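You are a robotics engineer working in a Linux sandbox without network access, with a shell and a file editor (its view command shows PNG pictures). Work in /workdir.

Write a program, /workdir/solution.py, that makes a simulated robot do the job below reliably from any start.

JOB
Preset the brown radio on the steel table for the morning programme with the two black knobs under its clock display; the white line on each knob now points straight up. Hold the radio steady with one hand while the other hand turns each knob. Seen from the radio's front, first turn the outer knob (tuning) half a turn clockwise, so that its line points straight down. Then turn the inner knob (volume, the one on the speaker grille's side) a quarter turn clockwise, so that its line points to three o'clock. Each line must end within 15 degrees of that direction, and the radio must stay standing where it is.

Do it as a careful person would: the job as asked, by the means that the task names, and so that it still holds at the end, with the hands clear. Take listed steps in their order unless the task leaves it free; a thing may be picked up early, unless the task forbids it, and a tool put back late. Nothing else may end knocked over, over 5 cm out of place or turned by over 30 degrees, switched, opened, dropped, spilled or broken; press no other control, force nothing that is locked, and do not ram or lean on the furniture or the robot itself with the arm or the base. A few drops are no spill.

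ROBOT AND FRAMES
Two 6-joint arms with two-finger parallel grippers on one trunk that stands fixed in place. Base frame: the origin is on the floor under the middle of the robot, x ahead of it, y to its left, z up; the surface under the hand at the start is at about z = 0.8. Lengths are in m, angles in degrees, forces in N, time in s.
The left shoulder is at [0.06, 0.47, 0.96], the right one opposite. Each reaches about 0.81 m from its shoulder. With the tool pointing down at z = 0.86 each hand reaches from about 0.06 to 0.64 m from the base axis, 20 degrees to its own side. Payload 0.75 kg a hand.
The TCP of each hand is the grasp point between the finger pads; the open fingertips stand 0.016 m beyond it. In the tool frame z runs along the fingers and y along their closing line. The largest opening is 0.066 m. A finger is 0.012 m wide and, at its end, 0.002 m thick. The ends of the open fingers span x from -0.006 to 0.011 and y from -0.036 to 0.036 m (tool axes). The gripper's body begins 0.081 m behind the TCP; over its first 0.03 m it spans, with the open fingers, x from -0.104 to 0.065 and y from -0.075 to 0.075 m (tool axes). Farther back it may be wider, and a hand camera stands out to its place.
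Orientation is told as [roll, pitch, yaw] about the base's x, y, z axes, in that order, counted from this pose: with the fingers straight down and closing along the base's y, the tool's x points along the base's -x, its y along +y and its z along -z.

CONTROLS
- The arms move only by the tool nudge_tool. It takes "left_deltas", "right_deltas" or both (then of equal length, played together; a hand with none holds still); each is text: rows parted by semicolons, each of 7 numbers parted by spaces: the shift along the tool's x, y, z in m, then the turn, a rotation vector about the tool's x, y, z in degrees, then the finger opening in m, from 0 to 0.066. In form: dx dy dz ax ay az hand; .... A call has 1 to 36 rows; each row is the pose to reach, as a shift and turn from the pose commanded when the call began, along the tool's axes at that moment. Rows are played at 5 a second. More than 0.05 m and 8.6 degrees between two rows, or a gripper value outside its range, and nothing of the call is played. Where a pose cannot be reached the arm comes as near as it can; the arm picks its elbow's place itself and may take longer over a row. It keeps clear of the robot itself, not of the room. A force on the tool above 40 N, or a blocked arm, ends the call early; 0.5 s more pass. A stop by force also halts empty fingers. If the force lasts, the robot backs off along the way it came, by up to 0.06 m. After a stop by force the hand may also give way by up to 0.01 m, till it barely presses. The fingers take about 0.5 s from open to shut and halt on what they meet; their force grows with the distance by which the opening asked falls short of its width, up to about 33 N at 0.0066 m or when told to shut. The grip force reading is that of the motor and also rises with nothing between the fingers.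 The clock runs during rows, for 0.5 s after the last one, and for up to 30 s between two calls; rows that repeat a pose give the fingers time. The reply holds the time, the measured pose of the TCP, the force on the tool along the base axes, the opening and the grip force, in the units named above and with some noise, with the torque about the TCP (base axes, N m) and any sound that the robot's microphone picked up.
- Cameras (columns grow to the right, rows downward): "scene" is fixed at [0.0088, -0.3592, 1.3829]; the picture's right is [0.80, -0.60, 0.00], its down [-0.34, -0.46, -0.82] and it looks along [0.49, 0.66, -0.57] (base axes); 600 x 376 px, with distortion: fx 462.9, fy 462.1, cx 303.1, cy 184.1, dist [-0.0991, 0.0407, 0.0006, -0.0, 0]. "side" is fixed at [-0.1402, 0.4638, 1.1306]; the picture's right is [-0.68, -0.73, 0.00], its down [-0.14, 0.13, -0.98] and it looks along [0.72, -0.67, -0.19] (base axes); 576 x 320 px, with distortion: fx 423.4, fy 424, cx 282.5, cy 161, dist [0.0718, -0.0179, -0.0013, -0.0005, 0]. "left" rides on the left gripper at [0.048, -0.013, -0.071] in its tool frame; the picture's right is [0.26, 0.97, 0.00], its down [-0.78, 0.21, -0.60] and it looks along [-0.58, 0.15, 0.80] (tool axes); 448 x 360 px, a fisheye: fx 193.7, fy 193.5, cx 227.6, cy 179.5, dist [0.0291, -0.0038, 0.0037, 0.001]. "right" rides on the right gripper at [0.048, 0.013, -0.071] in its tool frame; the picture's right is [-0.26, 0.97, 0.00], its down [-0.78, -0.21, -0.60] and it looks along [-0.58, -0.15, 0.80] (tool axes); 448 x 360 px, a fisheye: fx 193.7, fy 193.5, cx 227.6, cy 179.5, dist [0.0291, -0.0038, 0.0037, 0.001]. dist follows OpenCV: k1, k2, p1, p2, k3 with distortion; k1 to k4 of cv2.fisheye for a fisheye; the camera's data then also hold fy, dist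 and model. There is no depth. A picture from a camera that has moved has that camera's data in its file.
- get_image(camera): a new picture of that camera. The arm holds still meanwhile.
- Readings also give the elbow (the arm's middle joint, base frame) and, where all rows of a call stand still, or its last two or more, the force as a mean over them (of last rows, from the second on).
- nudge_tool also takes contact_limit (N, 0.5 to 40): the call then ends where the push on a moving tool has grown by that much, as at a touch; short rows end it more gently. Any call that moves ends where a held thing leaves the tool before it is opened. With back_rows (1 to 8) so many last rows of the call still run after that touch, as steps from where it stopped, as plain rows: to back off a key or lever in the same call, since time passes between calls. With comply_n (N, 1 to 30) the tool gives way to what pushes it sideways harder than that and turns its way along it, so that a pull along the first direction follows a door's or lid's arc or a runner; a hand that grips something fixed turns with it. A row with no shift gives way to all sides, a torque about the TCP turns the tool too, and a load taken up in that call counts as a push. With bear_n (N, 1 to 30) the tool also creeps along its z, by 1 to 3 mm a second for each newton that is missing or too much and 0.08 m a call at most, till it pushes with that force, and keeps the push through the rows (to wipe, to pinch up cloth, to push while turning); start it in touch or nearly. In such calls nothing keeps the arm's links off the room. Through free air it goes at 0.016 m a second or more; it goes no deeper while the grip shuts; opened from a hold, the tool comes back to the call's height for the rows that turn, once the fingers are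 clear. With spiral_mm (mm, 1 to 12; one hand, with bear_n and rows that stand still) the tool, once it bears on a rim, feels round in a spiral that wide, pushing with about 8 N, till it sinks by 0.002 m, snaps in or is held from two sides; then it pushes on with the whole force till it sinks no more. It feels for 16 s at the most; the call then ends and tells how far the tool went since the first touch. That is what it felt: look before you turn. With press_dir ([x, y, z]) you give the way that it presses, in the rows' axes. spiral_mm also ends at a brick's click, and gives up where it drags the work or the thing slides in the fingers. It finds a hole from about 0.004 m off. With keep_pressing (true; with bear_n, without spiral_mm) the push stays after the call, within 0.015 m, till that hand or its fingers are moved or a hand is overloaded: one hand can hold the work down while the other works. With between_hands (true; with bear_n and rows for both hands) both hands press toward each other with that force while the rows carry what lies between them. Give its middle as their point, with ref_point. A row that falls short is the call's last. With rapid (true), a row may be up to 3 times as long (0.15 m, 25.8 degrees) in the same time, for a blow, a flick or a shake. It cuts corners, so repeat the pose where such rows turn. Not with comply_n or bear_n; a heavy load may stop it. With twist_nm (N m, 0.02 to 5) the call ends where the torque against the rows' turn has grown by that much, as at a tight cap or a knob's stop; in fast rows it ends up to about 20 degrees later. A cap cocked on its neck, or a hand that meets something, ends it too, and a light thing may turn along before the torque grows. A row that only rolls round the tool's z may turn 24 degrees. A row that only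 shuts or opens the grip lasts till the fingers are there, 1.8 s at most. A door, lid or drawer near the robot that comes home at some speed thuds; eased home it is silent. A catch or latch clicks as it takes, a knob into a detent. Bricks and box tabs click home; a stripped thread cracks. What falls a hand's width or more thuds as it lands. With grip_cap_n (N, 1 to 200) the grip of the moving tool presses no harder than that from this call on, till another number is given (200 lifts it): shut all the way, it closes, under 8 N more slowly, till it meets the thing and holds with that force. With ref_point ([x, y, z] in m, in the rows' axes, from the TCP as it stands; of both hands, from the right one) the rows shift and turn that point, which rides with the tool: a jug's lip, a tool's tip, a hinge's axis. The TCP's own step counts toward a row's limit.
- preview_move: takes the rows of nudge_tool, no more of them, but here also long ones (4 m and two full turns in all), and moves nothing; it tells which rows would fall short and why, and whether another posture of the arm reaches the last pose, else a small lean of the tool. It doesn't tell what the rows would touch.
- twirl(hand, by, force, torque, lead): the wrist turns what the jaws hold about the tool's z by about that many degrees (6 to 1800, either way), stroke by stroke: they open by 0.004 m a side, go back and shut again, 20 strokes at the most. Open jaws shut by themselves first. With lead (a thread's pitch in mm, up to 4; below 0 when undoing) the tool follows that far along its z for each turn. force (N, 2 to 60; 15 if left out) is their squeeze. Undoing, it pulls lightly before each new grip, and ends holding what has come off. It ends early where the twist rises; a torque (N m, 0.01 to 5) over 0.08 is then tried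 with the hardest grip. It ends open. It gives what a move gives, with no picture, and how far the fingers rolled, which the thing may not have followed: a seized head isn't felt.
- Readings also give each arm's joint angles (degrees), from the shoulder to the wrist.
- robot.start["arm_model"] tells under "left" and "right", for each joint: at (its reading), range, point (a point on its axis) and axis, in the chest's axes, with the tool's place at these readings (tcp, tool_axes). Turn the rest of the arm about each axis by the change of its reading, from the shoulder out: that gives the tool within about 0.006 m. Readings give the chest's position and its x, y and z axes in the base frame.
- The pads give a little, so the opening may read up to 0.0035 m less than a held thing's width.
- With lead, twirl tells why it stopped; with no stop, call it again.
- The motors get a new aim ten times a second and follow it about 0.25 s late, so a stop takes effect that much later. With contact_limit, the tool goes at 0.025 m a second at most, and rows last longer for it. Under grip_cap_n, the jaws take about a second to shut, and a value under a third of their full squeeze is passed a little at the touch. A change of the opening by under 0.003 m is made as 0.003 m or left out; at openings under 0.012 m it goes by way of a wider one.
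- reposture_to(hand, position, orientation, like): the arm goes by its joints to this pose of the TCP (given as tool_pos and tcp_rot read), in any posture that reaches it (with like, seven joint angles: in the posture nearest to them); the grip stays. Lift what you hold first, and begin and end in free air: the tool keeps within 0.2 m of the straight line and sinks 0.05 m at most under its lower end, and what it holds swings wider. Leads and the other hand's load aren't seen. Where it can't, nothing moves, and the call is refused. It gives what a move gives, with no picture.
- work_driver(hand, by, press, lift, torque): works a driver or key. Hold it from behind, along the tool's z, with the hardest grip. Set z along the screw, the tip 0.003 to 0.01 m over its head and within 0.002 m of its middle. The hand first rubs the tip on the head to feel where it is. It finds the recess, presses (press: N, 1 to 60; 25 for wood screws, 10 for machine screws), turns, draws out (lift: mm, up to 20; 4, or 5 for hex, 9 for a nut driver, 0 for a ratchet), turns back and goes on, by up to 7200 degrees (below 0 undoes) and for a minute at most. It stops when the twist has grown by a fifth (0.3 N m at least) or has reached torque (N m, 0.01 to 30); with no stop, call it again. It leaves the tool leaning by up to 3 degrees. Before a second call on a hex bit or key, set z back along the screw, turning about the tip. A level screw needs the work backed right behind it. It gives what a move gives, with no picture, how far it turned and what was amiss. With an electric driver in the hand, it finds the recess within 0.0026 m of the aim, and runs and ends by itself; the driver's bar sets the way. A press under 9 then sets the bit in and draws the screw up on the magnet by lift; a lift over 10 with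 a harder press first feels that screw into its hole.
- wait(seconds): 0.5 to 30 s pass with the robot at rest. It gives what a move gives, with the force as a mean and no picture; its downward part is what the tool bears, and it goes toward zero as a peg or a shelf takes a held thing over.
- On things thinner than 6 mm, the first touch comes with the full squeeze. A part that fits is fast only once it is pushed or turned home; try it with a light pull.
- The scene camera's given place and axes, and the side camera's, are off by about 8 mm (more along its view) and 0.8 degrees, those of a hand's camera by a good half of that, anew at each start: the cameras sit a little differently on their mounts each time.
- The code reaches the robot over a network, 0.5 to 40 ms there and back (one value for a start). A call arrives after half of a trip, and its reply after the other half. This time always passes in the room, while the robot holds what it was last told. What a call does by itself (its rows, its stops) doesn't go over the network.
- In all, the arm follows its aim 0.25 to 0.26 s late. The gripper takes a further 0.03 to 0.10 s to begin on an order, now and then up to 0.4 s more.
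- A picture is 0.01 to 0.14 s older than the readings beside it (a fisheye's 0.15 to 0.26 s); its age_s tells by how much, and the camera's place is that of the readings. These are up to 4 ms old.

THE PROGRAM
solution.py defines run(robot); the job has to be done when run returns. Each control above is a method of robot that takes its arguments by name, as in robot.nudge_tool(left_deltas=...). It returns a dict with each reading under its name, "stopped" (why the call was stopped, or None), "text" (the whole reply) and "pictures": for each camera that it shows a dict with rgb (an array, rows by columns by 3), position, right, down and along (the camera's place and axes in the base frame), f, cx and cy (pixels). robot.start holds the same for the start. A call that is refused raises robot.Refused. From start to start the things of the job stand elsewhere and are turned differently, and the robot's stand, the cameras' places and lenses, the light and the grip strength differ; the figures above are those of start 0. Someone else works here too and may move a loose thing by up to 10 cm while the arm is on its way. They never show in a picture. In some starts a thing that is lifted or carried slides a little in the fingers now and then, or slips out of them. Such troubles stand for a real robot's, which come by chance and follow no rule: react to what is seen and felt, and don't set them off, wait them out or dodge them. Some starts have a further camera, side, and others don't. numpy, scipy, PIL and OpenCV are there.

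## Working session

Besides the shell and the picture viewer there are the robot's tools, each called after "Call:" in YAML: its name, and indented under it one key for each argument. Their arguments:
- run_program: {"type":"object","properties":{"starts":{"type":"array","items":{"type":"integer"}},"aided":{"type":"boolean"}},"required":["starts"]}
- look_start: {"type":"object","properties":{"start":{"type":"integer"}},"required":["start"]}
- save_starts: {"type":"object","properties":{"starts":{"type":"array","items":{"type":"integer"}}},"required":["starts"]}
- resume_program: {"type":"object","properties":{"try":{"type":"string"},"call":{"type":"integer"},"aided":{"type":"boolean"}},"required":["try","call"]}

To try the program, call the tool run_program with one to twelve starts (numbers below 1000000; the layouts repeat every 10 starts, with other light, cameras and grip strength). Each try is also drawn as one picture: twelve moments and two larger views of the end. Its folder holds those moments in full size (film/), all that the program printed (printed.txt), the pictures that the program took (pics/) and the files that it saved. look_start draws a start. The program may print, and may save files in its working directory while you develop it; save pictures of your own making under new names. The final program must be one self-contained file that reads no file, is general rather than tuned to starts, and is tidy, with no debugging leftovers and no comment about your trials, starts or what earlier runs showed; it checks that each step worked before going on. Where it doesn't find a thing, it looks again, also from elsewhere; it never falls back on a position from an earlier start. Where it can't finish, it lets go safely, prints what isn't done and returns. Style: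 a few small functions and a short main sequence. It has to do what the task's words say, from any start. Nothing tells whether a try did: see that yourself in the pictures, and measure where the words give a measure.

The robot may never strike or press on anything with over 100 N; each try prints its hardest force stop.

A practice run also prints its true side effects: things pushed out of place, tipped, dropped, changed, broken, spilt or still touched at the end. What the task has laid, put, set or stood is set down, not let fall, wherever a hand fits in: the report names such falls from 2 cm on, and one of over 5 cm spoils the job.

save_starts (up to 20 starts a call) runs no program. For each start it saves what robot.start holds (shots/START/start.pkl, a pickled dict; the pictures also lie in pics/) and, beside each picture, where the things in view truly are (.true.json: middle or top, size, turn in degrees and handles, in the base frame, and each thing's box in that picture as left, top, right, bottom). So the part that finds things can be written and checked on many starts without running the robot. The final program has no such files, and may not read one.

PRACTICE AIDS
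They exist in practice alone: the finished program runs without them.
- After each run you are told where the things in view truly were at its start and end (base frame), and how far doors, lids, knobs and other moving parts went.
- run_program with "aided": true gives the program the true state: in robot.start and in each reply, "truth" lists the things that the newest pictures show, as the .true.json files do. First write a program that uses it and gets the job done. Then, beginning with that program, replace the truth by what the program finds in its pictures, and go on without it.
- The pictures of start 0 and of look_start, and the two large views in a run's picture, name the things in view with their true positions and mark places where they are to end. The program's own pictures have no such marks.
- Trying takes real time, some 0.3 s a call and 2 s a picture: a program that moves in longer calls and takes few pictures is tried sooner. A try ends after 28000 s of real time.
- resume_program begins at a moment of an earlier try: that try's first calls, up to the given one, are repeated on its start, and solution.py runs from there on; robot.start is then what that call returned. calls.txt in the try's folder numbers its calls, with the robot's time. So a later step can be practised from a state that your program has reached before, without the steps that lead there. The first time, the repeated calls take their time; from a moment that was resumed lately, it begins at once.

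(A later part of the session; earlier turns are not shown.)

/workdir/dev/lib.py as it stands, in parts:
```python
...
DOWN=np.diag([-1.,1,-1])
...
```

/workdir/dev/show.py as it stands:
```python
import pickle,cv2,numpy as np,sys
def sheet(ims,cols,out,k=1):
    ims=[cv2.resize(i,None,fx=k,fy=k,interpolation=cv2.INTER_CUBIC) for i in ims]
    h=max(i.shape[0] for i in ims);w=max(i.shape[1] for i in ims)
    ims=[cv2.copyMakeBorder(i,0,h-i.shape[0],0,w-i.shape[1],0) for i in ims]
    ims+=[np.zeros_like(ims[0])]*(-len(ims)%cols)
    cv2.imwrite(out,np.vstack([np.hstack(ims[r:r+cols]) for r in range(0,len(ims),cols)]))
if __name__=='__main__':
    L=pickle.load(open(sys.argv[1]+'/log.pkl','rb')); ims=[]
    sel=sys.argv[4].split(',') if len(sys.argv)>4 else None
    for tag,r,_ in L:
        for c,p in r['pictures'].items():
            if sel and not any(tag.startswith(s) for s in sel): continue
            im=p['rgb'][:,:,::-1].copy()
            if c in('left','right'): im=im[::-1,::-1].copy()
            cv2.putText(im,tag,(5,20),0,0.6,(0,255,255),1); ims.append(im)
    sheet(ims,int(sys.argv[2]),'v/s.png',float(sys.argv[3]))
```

Call:
run_program:
  starts: [20,21,22,24,27,29]
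  aided: true

```text
start 20: the program ran to its end; ended at 34 s after 35 calls; force stops 0; side effects: none; picture: runs/003_start20/film.png
truly, at the start (base frame, m): kitchen radio middle [0.455, 0.066, 0.896], turned -92.0 degrees; kitchen radio tuning knob middle [0.401, -0.031, 0.856], turned to 0.0 degrees (shut 0.0, open 270.0); kitchen radio volume knob middle [0.402, 0.015, 0.856], turned to 0.0 degrees (shut 0.0, open 270.0); fresh persimmon slice middle [0.335, -0.15, 0.806], turned 90.0 degrees; fresh persimmon slice middle [0.335, -0.075, 0.806], turned 90.0 degrees; dehydrator door middle [0.524, -0.132, 0.9], turned to 0.0 degrees (shut 0.0, open 100.0); fresh persimmon slice middle [0.335, -0.225, 0.806], turned 90.0 degrees; fresh persimmon slice middle [0.335, 0.0, 0.806], turned 90.0 degrees; dried jujube middle [0.375, 0.25, 0.809], turned -140.0 degrees; dehydrator dial middle [0.505, -0.27, 1.038], turned to -0.0 degrees (shut 0.0, open 100.0); dried jujube middle [0.379, 0.297, 0.808], turned -155.0 degrees; tea brewer start key middle [0.525, 0.252, 0.827], slid to -0.0 (shut 0.0, open 0.003); dried jujube middle [0.375, 0.35, 0.809], turned -180.0 degrees; kitchen tongs middle [0.3, 0.415, 0.815], turned 94.0 degrees; brewing jug lid middle [0.645, 0.28, 1.005], turned 90.0 degrees; earthen brewing jug middle [0.645, 0.256, 0.924], turned -90.0 degrees
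truly, at the end (base frame, m): kitchen radio middle [0.455, 0.066, 0.896], turned -92.0 degrees; kitchen radio tuning knob middle [0.401, -0.031, 0.856], turned to 0.0 degrees (shut 0.0, open 270.0); kitchen radio volume knob middle [0.402, 0.015, 0.856], turned to 0.0 degrees (shut 0.0, open 270.0); fresh persimmon slice middle [0.335, 0.0, 0.806], turned 90.0 degrees; fresh persimmon slice middle [0.335, -0.075, 0.806], turned 90.0 degrees; fresh persimmon slice middle [0.335, -0.15, 0.806], turned 90.0 degrees; dehydrator door middle [0.524, -0.132, 0.9], turned to 0.0 degrees (shut 0.0, open 100.0); dried jujube middle [0.375, 0.25, 0.809], turned -140.0 degrees; fresh persimmon slice middle [0.335, -0.225, 0.806], turned 90.0 degrees; brewing jug lid middle [0.645, 0.28, 1.005], turned 90.0 degrees; earthen brewing jug middle [0.645, 0.256, 0.924], turned -90.0 degrees; dried jujube middle [0.379, 0.297, 0.808], turned -155.0 degrees; herbal tea brewer middle [0.638, 0.28, 0.831], turned -90.0 degrees; dried jujube middle [0.375, 0.35, 0.809], turned -180.0 degrees; dehydrator dial middle [0.505, -0.27, 1.038], turned to -0.0 degrees (shut 0.0, open 100.0); kitchen tongs middle [0.3, 0.415, 0.815], turned 94.0 degrees
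truly, parts that move: kitchen radio tuning knob turns from 0 (shut) to 270 (open) degrees: 0 at the start, 0 to 0 on the way, 0 at the end; kitchen radio volume knob turns from 0 (shut) to 270 (open) degrees: 0 at the start, 0 to 0 on the way, 0 at the end; dehydrator door turns from 0 (shut) to 100 (open) degrees: 0 at the start, 0 to 0 on the way, 0 at the end; dehydrator dial turns from 0 (shut) to 100 (open) degrees: -0 at the start, -0 to -0 on the way, -0 at the end; tea brewer start key slides from 0 (shut) to 3 (open) mm: -0 at the start, -0 to -0 on the way, -0 at the end

start 21: the program ran to its end; ended at 35 s after 35 calls; force stops 0; side effects: none; picture: runs/003_start21/film.png
truly, at the start (base frame, m): kitchen radio middle [0.477, 0.042, 0.896], turned -89.0 degrees; kitchen radio tuning knob middle [0.428, -0.058, 0.856], turned to 0.0 degrees (shut 0.0, open 270.0); kitchen radio volume knob middle [0.427, -0.011, 0.856], turned to 0.0 degrees (shut 0.0, open 270.0); fresh persimmon slice middle [0.385, 0.0, 0.806], turned 90.0 degrees; dried jujube middle [0.425, 0.25, 0.809], turned -140.0 degrees; dehydrator dial middle [0.555, -0.27, 1.038], turned to -0.0 degrees (shut 0.0, open 100.0); dried jujube middle [0.429, 0.297, 0.808], turned -155.0 degrees; fresh persimmon slice middle [0.385, -0.075, 0.806], turned 90.0 degrees; fresh persimmon slice middle [0.385, -0.15, 0.806], turned 90.0 degrees; fresh persimmon slice middle [0.385, -0.225, 0.806], turned 90.0 degrees; dried jujube middle [0.425, 0.35, 0.809], turned 180.0 degrees; dehydrator door middle [0.574, -0.132, 0.9], turned to 0.0 degrees (shut 0.0, open 100.0); tea brewer start key middle [0.575, 0.252, 0.827], slid to -0.0 (shut 0.0, open 0.003); kitchen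 tongs middle [0.35, 0.415, 0.815], turned 94.0 degrees; brewing jug lid middle [0.695, 0.28, 1.005], turned 90.0 degrees; earthen brewing jug middle [0.695, 0.256, 0.924], turned -90.0 degrees
truly, at the end (base frame, m): kitchen radio middle [0.477, 0.042, 0.896], turned -89.0 degrees; kitchen radio tuning knob middle [0.428, -0.058, 0.856], turned to 0.0 degrees (shut 0.0, open 270.0); kitchen radio volume knob middle [0.427, -0.011, 0.856], turned to 0.0 degrees (shut 0.0, open 270.0); fresh persimmon slice middle [0.385, 0.0, 0.806], turned 90.0 degrees; fresh persimmon slice middle [0.385, -0.075, 0.806], turned 90.0 degrees; fresh persimmon slice middle [0.385, -0.15, 0.806], turned 90.0 degrees; dehydrator door middle [0.574, -0.132, 0.9], turned to 0.0 degrees (shut 0.0, open 100.0); fresh persimmon slice middle [0.385, -0.225, 0.806], turned 90.0 degrees; dried jujube middle [0.425, 0.25, 0.809], turned -140.0 degrees; tea brewer start key middle [0.575, 0.252, 0.827], slid to -0.0 (shut 0.0, open 0.003); dried jujube middle [0.429, 0.297, 0.808], turned -155.0 degrees; brewing jug lid middle [0.695, 0.28, 1.005], turned 90.0 degrees; earthen brewing jug middle [0.695, 0.256, 0.924], turned -90.0 degrees; dried jujube middle [0.425, 0.35, 0.809], turned 180.0 degrees; dehydrator dial middle [0.555, -0.27, 1.038], turned to -0.0 degrees (shut 0.0, open 100.0); herbal tea brewer middle [0.689, 0.28, 0.831], turned -90.0 degrees
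truly, parts that move: kitchen radio tuning knob turns from 0 (shut) to 270 (open) degrees: 0 at the start, 0 to 0 on the way, 0 at the end; kitchen radio volume knob turns from 0 (shut) to 270 (open) degrees: 0 at the start, 0 to 0 on the way, 0 at the end; dehydrator dial turns from 0 (shut) to 100 (open) degrees: -0 at the start, -0 to -0 on the way, -0 at the end; dehydrator door turns from 0 (shut) to 100 (open) degrees: 0 at the start, 0 to 0 on the way, 0 at the end; tea brewer start key slides from 0 (shut) to 3 (open) mm: -0 at the start, -0 to -0 on the way, -0 at the end

start 22: the program ran to its end; ended at 34 s after 35 calls; force stops 0; side effects: radio tuning is still touched; picture: runs/003_start22/film.png
truly, at the start (base frame, m): kitchen radio middle [0.532, -0.023, 0.896], turned -94.0 degrees; kitchen radio tuning knob middle [0.473, -0.118, 0.856], turned to 0.0 degrees (shut 0.0, open 270.0); kitchen radio volume knob middle [0.477, -0.071, 0.856], turned to 0.0 degrees (shut 0.0, open 270.0); dehydrator dial middle [0.605, -0.32, 1.038], turned to -0.0 degrees (shut 0.0, open 100.0); fresh persimmon slice middle [0.435, -0.275, 0.806], turned 90.0 degrees; fresh persimmon slice middle [0.435, -0.2, 0.806], turned 90.0 degrees; fresh persimmon slice middle [0.435, -0.05, 0.806], turned 90.0 degrees; fresh persimmon slice middle [0.435, -0.125, 0.806], turned 90.0 degrees; dried jujube middle [0.475, 0.2, 0.809], turned -140.0 degrees; dehydrator door middle [0.624, -0.182, 0.9], turned to 0.0 degrees (shut 0.0, open 100.0); dried jujube middle [0.479, 0.247, 0.808], turned -155.0 degrees; dried jujube middle [0.475, 0.3, 0.809], turned 180.0 degrees; kitchen tongs middle [0.4, 0.365, 0.815], turned 94.0 degrees; radish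 end middle [0.465, -0.5, 0.81], turned 90.0 degrees; tea brewer start key middle [0.625, 0.202, 0.827], slid to -0.0 (shut 0.0, open 0.003)
truly, at the end (base frame, m): kitchen radio middle [0.54, -0.004, 0.896], turned -100.0 degrees; kitchen radio tuning knob middle [0.471, -0.092, 0.856], turned to 20.7 degrees (shut 0.0, open 270.0); kitchen radio volume knob middle [0.48, -0.046, 0.856], turned to 0.0 degrees (shut 0.0, open 270.0); fresh persimmon slice middle [0.435, -0.05, 0.806], turned 90.0 degrees; fresh persimmon slice middle [0.435, -0.125, 0.806], turned 90.0 degrees; fresh persimmon slice middle [0.435, -0.2, 0.806], turned 90.0 degrees; dehydrator door middle [0.624, -0.182, 0.9], turned to 0.0 degrees (shut 0.0, open 100.0); fresh persimmon slice middle [0.435, -0.275, 0.806], turned 90.0 degrees; dried jujube middle [0.475, 0.2, 0.809], turned -140.0 degrees; tea brewer start key middle [0.625, 0.202, 0.827], slid to -0.0 (shut 0.0, open 0.003); brewing jug lid middle [0.745, 0.23, 1.005], turned 90.0 degrees; dried jujube middle [0.479, 0.247, 0.808], turned -155.0 degrees; earthen brewing jug middle [0.745, 0.206, 0.924], turned -90.0 degrees; dehydrator dial middle [0.605, -0.32, 1.038], turned to -0.0 degrees (shut 0.0, open 100.0); dried jujube middle [0.475, 0.3, 0.809], turned 180.0 degrees; herbal tea brewer middle [0.739, 0.23, 0.831], turned -90.0 degrees
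truly, parts that move: kitchen radio tuning knob turns from 0 (shut) to 270 (open) degrees: 0 at the start, 0 to 20.8 on the way, 20.7 at the end; kitchen radio volume knob turns from 0 (shut) to 270 (open) degrees: 0 at the start, 0 to 0 on the way, 0 at the end; dehydrator dial turns from 0 (shut) to 100 (open) degrees: -0 at the start, -0 to -0 on the way, -0 at the end; dehydrator door turns from 0 (shut) to 100 (open) degrees: 0 at the start, 0 to 0 on the way, 0 at the end; tea brewer start key slides from 0 (shut) to 3 (open) mm: -0 at the start, -0 to -0 on the way, -0 at the end

start 24: the program ran to its end; ended at 36 s after 35 calls; force stops 0; side effects: none; picture: runs/003_start24/film.png
truly, at the start (base frame, m): kitchen radio middle [0.539, 0.094, 0.896], turned -97.0 degrees; kitchen radio tuning knob middle [0.476, 0.002, 0.856], turned to 0.0 degrees (shut 0.0, open 270.0); kitchen radio volume knob middle [0.482, 0.048, 0.856], turned to 0.0 degrees (shut 0.0, open 270.0); fresh persimmon slice middle [0.435, -0.1, 0.806], turned 90.0 degrees; fresh persimmon slice middle [0.435, -0.175, 0.806], turned 90.0 degrees; fresh persimmon slice middle [0.435, -0.025, 0.806], turned 90.0 degrees; fresh persimmon slice middle [0.435, 0.05, 0.806], turned 90.0 degrees; dehydrator dial middle [0.605, -0.22, 1.038], turned to -0.0 degrees (shut 0.0, open 100.0); dehydrator door middle [0.624, -0.082, 0.9], turned to 0.0 degrees (shut 0.0, open 100.0); dried jujube middle [0.475, 0.3, 0.809], turned -140.0 degrees; radish end middle [0.465, -0.4, 0.81], turned 90.0 degrees; dried jujube middle [0.479, 0.347, 0.808], turned -155.0 degrees; dried jujube middle [0.475, 0.4, 0.809], turned 180.0 degrees; kitchen tongs middle [0.4, 0.465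, 0.815], turned 94.0 degrees; radish end middle [0.465, -0.47, 0.81], turned 130.0 degrees; tea brewer start key middle [0.625, 0.302, 0.827], slid to -0.0 (shut 0.0, open 0.003)
truly, at the end (base frame, m): kitchen radio middle [0.545, 0.096, 0.896], turned -96.0 degrees; kitchen radio tuning knob middle [0.484, 0.003, 0.856], turned to 0.0 degrees (shut 0.0, open 270.0); kitchen radio volume knob middle [0.488, 0.05, 0.856], turned to 0.0 degrees (shut 0.0, open 270.0); fresh persimmon slice middle [0.435, 0.05, 0.806], turned 90.0 degrees; fresh persimmon slice middle [0.435, -0.025, 0.806], turned 90.0 degrees; fresh persimmon slice middle [0.435, -0.1, 0.806], turned 90.0 degrees; dehydrator door middle [0.624, -0.082, 0.9], turned to 0.0 degrees (shut 0.0, open 100.0); fresh persimmon slice middle [0.435, -0.175, 0.806], turned 90.0 degrees; tea brewer start key middle [0.625, 0.302, 0.827], slid to -0.0 (shut 0.0, open 0.003); dried jujube middle [0.475, 0.3, 0.809], turned -140.0 degrees; brewing jug lid middle [0.745, 0.33, 1.005], turned 90.0 degrees; earthen brewing jug middle [0.745, 0.306, 0.924], turned -90.0 degrees; dried jujube middle [0.479, 0.347, 0.808], turned -155.0 degrees; herbal tea brewer middle [0.739, 0.33, 0.831], turned -90.0 degrees; dried jujube middle [0.475, 0.4, 0.809], turned 180.0 degrees; dehydrator dial middle [0.605, -0.22, 1.038], turned to -0.0 degrees (shut 0.0, open 100.0)
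truly, parts that move: kitchen radio tuning knob turns from 0 (shut) to 270 (open) degrees: 0 at the start, 0 to 0.6 on the way, 0 at the end; kitchen radio volume knob turns from 0 (shut) to 270 (open) degrees: 0 at the start, 0 to 0 on the way, 0 at the end; dehydrator dial turns from 0 (shut) to 100 (open) degrees: -0 at the start, -0 to -0 on the way, -0 at the end; dehydrator door turns from 0 (shut) to 100 (open) degrees: 0 at the start, 0 to 0 on the way, 0 at the end; tea brewer start key slides from 0 (shut) to 3 (open) mm: -0 at the start, -0 to -0 on the way, -0 at the end

start 27: the program ran to its end; ended at 34 s after 35 calls; force stops 0; side effects: none; picture: runs/003_start27/film.png
truly, at the start (base frame, m): kitchen radio middle [0.54, 0.11, 0.896], turned -86.0 degrees; kitchen radio tuning knob middle [0.496, 0.008, 0.856], turned to 0.0 degrees (shut 0.0, open 270.0); kitchen radio volume knob middle [0.492, 0.055, 0.856], turned to 0.0 degrees (shut 0.0, open 270.0); fresh persimmon slice middle [0.435, -0.1, 0.806], turned 90.0 degrees; fresh persimmon slice middle [0.435, -0.175, 0.806], turned 90.0 degrees; fresh persimmon slice middle [0.435, -0.025, 0.806], turned 90.0 degrees; fresh persimmon slice middle [0.435, 0.05, 0.806], turned 90.0 degrees; dehydrator dial middle [0.605, -0.22, 1.038], turned to -0.0 degrees (shut 0.0, open 100.0); dehydrator door middle [0.624, -0.082, 0.9], turned to 0.0 degrees (shut 0.0, open 100.0); dried jujube middle [0.475, 0.3, 0.809], turned -140.0 degrees; dried jujube middle [0.479, 0.347, 0.808], turned -155.0 degrees; dried jujube middle [0.475, 0.4, 0.809], turned -180.0 degrees; kitchen tongs middle [0.4, 0.465, 0.815], turned 94.0 degrees; radish end middle [0.465, -0.4,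 0.81], turned 90.0 degrees; tea brewer start key middle [0.625, 0.302, 0.827], slid to -0.0 (shut 0.0, open 0.003); brewing jug lid middle [0.745, 0.33, 1.005], turned 90.0 degrees
truly, at the end (base frame, m): kitchen radio middle [0.54, 0.11, 0.896], turned -86.0 degrees; kitchen radio tuning knob middle [0.496, 0.008, 0.856], turned to 0.0 degrees (shut 0.0, open 270.0); kitchen radio volume knob middle [0.492, 0.055, 0.856], turned to 0.0 degrees (shut 0.0, open 270.0); fresh persimmon slice middle [0.435, 0.05, 0.806], turned 90.0 degrees; fresh persimmon slice middle [0.435, -0.025, 0.806], turned 90.0 degrees; fresh persimmon slice middle [0.435, -0.1, 0.806], turned 90.0 degrees; dehydrator door middle [0.624, -0.082, 0.9], turned to 0.0 degrees (shut 0.0, open 100.0); fresh persimmon slice middle [0.435, -0.175, 0.806], turned 90.0 degrees; tea brewer start key middle [0.625, 0.302, 0.827], slid to -0.0 (shut 0.0, open 0.003); brewing jug lid middle [0.745, 0.33, 1.005], turned 90.0 degrees; dried jujube middle [0.479, 0.347, 0.808], turned -155.0 degrees; earthen brewing jug middle [0.745, 0.306, 0.924], turned -90.0 degrees; dried jujube middle [0.475, 0.4, 0.809], turned -180.0 degrees; herbal tea brewer middle [0.738, 0.33, 0.831], turned -90.0 degrees; dehydrator dial middle [0.605, -0.22, 1.038], turned to -0.0 degrees (shut 0.0, open 100.0); kitchen tongs middle [0.4, 0.465, 0.815], turned 94.0 degrees
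truly, parts that move: kitchen radio tuning knob turns from 0 (shut) to 270 (open) degrees: 0 at the start, 0 to 0 on the way, 0 at the end; kitchen radio volume knob turns from 0 (shut) to 270 (open) degrees: 0 at the start, 0 to 0 on the way, 0 at the end; dehydrator dial turns from 0 (shut) to 100 (open) degrees: -0 at the start, -0 to -0 on the way, -0 at the end; dehydrator door turns from 0 (shut) to 100 (open) degrees: 0 at the start, 0 to 0 on the way, 0 at the end; tea brewer start key slides from 0 (shut) to 3 (open) mm: -0 at the start, -0 to -0 on the way, -0 at the end

start 29: the program ran to its end; ended at 34 s after 35 calls; force stops 0; side effects: none; picture: runs/003_start29/film.png
truly, at the start (base frame, m): kitchen radio middle [0.494, 0.13, 0.896], turned -85.0 degrees; kitchen radio tuning knob middle [0.451, 0.027, 0.856], turned to 0.0 degrees (shut 0.0, open 270.0); kitchen radio volume knob middle [0.447, 0.074, 0.856], turned to 0.0 degrees (shut 0.0, open 270.0); fresh persimmon slice middle [0.385, -0.025, 0.806], turned 90.0 degrees; fresh persimmon slice middle [0.385, -0.1, 0.806], turned 90.0 degrees; fresh persimmon slice middle [0.385, 0.05, 0.806], turned 90.0 degrees; fresh persimmon slice middle [0.385, -0.175, 0.806], turned 90.0 degrees; dehydrator door middle [0.574, -0.082, 0.9], turned to 0.0 degrees (shut 0.0, open 100.0); dried jujube middle [0.425, 0.3, 0.809], turned -140.0 degrees; dried jujube middle [0.429, 0.347, 0.808], turned -155.0 degrees; dehydrator dial middle [0.555, -0.22, 1.038], turned to -0.0 degrees (shut 0.0, open 100.0); dried jujube middle [0.425, 0.4, 0.809], turned 180.0 degrees; kitchen tongs middle [0.35, 0.465, 0.815], turned 94.0 degrees; tea brewer start key middle [0.575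, 0.302, 0.827], slid to -0.0 (shut 0.0, open 0.003); brewing jug lid middle [0.695, 0.33, 1.005], turned 90.0 degrees; earthen brewing jug middle [0.695, 0.306, 0.924], turned -90.0 degrees
truly, at the end (base frame, m): kitchen radio middle [0.494, 0.13, 0.896], turned -85.0 degrees; kitchen radio tuning knob middle [0.451, 0.027, 0.856], turned to 0.0 degrees (shut 0.0, open 270.0); kitchen radio volume knob middle [0.447, 0.074, 0.856], turned to 0.0 degrees (shut 0.0, open 270.0); fresh persimmon slice middle [0.385, 0.05, 0.806], turned 90.0 degrees; fresh persimmon slice middle [0.385, -0.025, 0.806], turned 90.0 degrees; fresh persimmon slice middle [0.385, -0.1, 0.806], turned 90.0 degrees; dehydrator door middle [0.574, -0.082, 0.9], turned to 0.0 degrees (shut 0.0, open 100.0); dried jujube middle [0.425, 0.3, 0.809], turned -140.0 degrees; tea brewer start key middle [0.575, 0.302, 0.827], slid to -0.0 (shut 0.0, open 0.003); fresh persimmon slice middle [0.385, -0.175, 0.806], turned 90.0 degrees; brewing jug lid middle [0.695, 0.33, 1.005], turned 90.0 degrees; dried jujube middle [0.429, 0.347, 0.808], turned -155.0 degrees; earthen brewing jug middle [0.695, 0.306, 0.924], turned -90.0 degrees; dried jujube middle [0.425, 0.4, 0.809], turned 180.0 degrees; herbal tea brewer middle [0.689, 0.33, 0.831], turned -90.0 degrees; dehydrator dial middle [0.555, -0.22, 1.038], turned to -0.0 degrees (shut 0.0, open 100.0)
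truly, parts that move: kitchen radio tuning knob turns from 0 (shut) to 270 (open) degrees: 0 at the start, 0 to 0 on the way, 0 at the end; kitchen radio volume knob turns from 0 (shut) to 270 (open) degrees: 0 at the start, 0 to 0 on the way, 0 at the end; dehydrator door turns from 0 (shut) to 100 (open) degrees: 0 at the start, 0 to 0 on the way, 0 at the end; dehydrator dial turns from 0 (shut) to 100 (open) degrees: -0 at the start, -0 to -0 on the way, -0 at the end; tea brewer start key slides from 0 (shut) to 3 (open) mm: -0 at the start, -0 to -0 on the way, -0 at the end
```

```bash
cd /workdir && python3 dev/show.py runs/003_start22 4 1.0; cp v/s.png v/a.png; python3 dev/show.py runs/003_start24 4 1.0 near,t,v,h,mid
```

```text
(no output)
```

View /workdir/v/a.png

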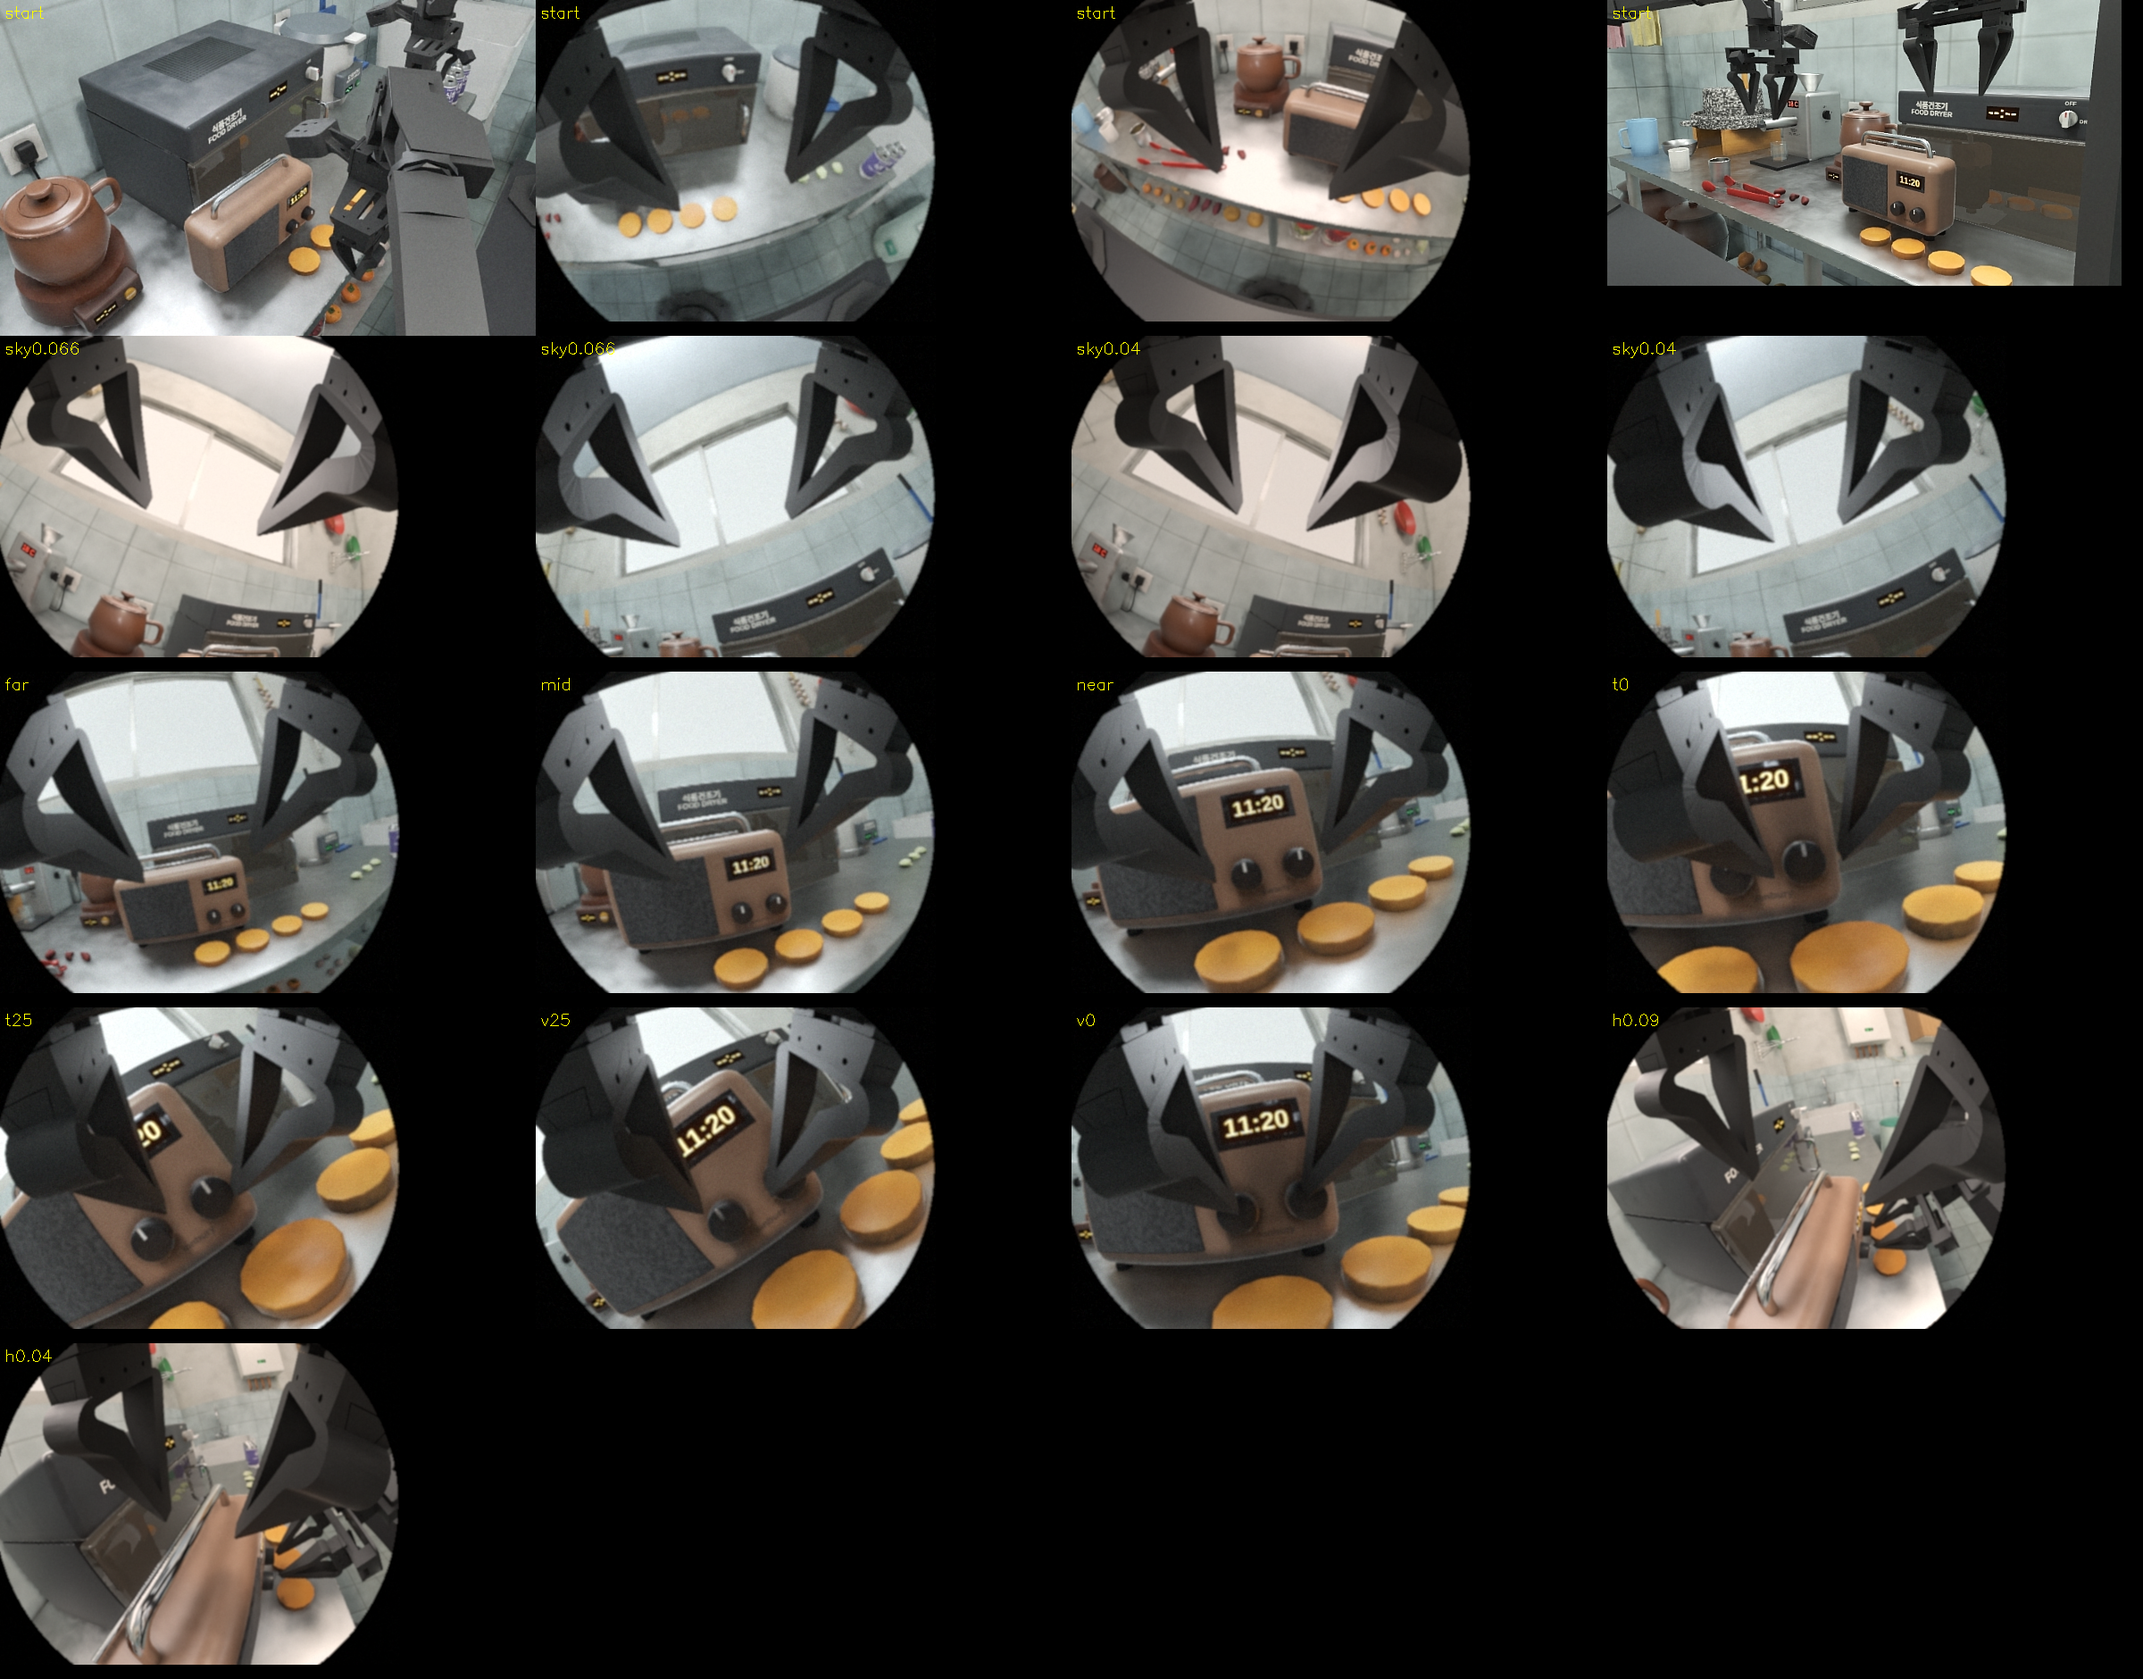

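View /workdir/v/s.png

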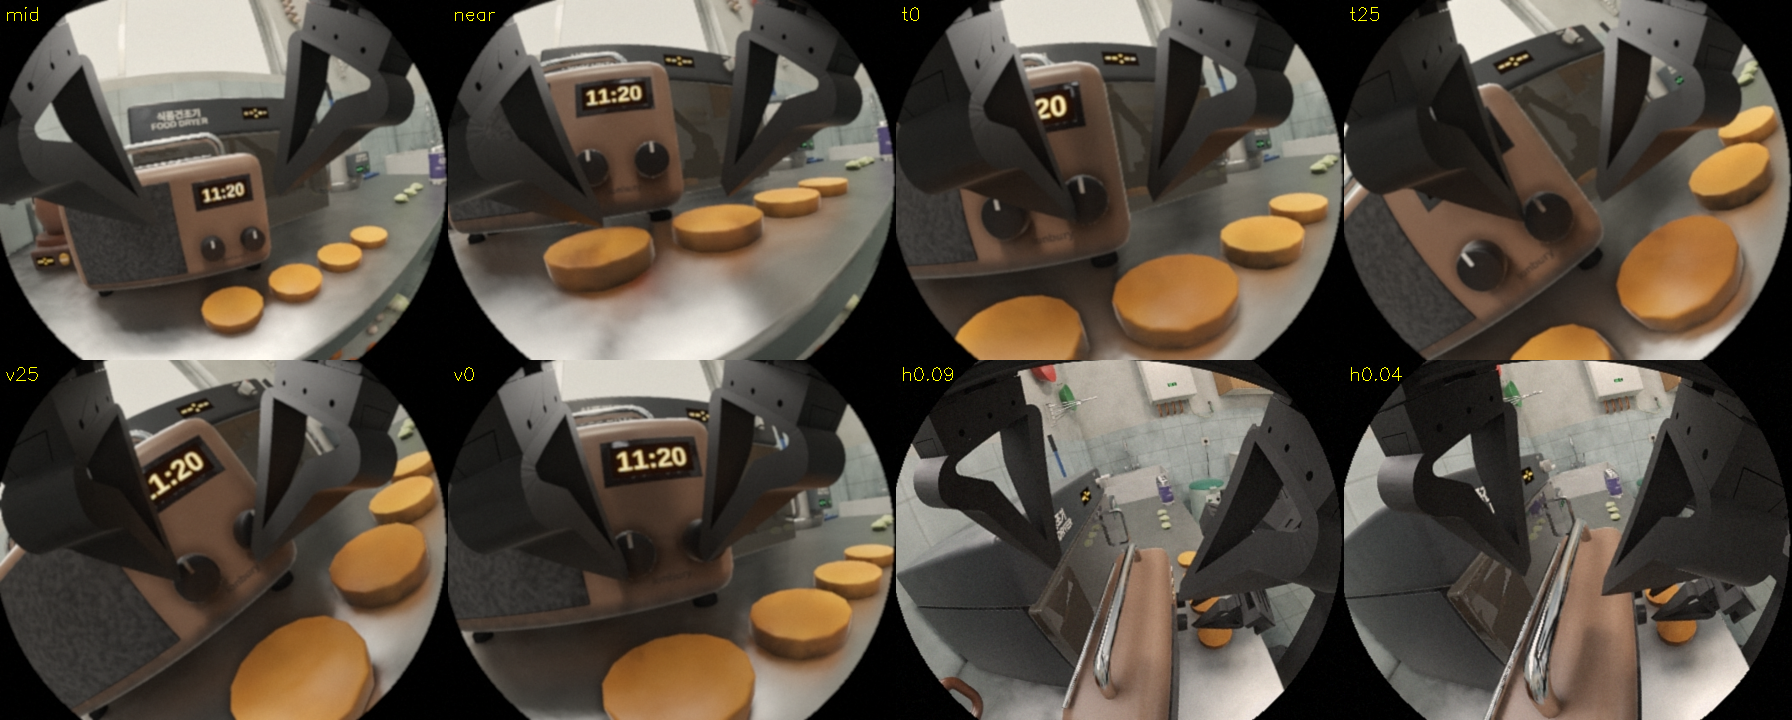

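```bash
cd /workdir && cat > dev/vis.py <<'E'
import pickle,glob,numpy as np,cv2
from scipy.spatial.transform import Rotation as Ro
from scipy.optimize import least_squares
from scipy.ndimage import map_coordinates, gaussian_filter
from lib import *
from show import sheet
def project(pic,P):
    P=np.asarray(P); r=np.hypot(P[...,0],P[...,1])+1e-12
    if pic['model']=='fisheye':
        t=np.arctan2(r,P[...,2]); k=pic['dist']
        d=t*(1+k[0]*t**2+k[1]*t**4+k[2]*t**6+k[3]*t**8)/r
        return np.stack([pic['f']*d*P[...,0]+pic['cx'],pic['fy']*d*P[...,1]+pic['cy']],-1)
    K=np.array([[pic['f'],0,pic['cx']],[0,pic['fy'],pic['cy']],[0,0,1]])
    return cv2.projectPoints(P.reshape(-1,3),np.zeros(3),np.zeros(3),K,np.array(pic['dist']))[0].reshape(P.shape[:-1]+(2,))
def rays(pic,uv):
    uv=np.asarray(uv,float); x=(uv[...,0]-pic['cx'])/pic['f']; y=(uv[...,1]-pic['cy'])/pic['fy']
    d=np.hypot(x,y)+1e-12; t=d.copy(); k=pic['dist']
    for _ in range(8): t=d/(1+k[0]*t**2+k[1]*t**4+k[2]*t**6+k[3]*t**8)
    return np.stack([np.sin(t)*x/d,np.sin(t)*y/d,np.cos(t)],-1)
def T(R=np.eye(3),p=(0,0,0)):
    M=np.eye(4); M[:3,:3]=R; M[:3,3]=p; return M
inv=np.linalg.inv
def ap(M,P): return np.asarray(P)@M[:3,:3].T+M[:3,3]
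def se3(v): return T(Ro.from_rotvec(v[3:6]).as_matrix(),v[:3])
def campose(pic): return T(Ro.from_matrix(np.column_stack([pic['right'],pic['down'],pic['along']])).as_matrix(),pic['position'])
def toolpose(r,h): return T(Ro.from_euler('xyz',r[h+'_tcp_rot'],degrees=True).as_matrix()@DOWN,r[h+'_tool_pos'])
def load(pat):
    out=[]
    for d in sorted(glob.glob('/workdir/runs/'+pat)):
        for tag,r,st in pickle.load(open(d+'/log.pkl','rb')):
            for c,p in r['pictures'].items():
                out.append(dict(run=d.split('/')[-1],tag=tag,cam=c,pic=p,st=st or r,r=r))
    return out
def draw(pic,uv,k=3,box=None,cols=None,flip=True):
    im=cv2.resize(np.ascontiguousarray(pic['rgb'][:,:,::-1]),None,fx=k,fy=k,interpolation=cv2.INTER_CUBIC)
    for i,p in enumerate(uv):
        if np.all(np.abs(p)<2000): cv2.circle(im,tuple(int(v) for v in np.round((p+.5)*k-.5)),1,(0,255,0) if cols is None else cols[i],-1)
    if flip: im=im[::-1,::-1]
    if box: im=im[box[1]*k:box[3]*k,box[0]*k:box[2]*k]
    return np.ascontiguousarray(im)
E
cat > /tmp/f.py <<'E'
import sys; sys.path.insert(0,'dev')
from vis import *
D=[d for d in load('003*') if d['tag'].startswith('sky')]
for h in ('left','right'):
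    M=[inv(toolpose(d['st'],h))@campose(d['pic']) for d in D if d['cam']==h]
    print(h,np.mean(M,0),np.std(M,0)[:3,3])
ims=[]
for d in D[4:8]:
    h=d['cam']; M=inv(inv(toolpose(d['st'],h))@campose(d['pic'])); g=d['st'][h+'_finger_gap']/2
    P=[[x,s*g,z] for s in(1,-1) for x,z in((-.006,.016),(.006,.016),(0,0))]
    ims.append(draw(d['pic'],project(d['pic'],ap(M,P)),3,(70,40,380,260)))
sheet(ims,2,'v/a.png')
E
python3 /tmp/f.py
```

```text
left [[ 0.2567 -0.7755 -0.5768  0.0478]
 [ 0.9665  0.2061  0.1531 -0.0127]
 [ 0.0001 -0.5967  0.8024 -0.0709]
 [ 0.      0.      0.      1.    ]] [0.0001 0.0001 0.0002]
right [[-0.2553 -0.7762 -0.5764  0.0495]
 [ 0.9669 -0.2047 -0.1526  0.0127]
 [ 0.0005 -0.5963  0.8028 -0.0708]
 [ 0.      0.      0.      1.    ]] [0.0003 0.0001 0.0001]
```

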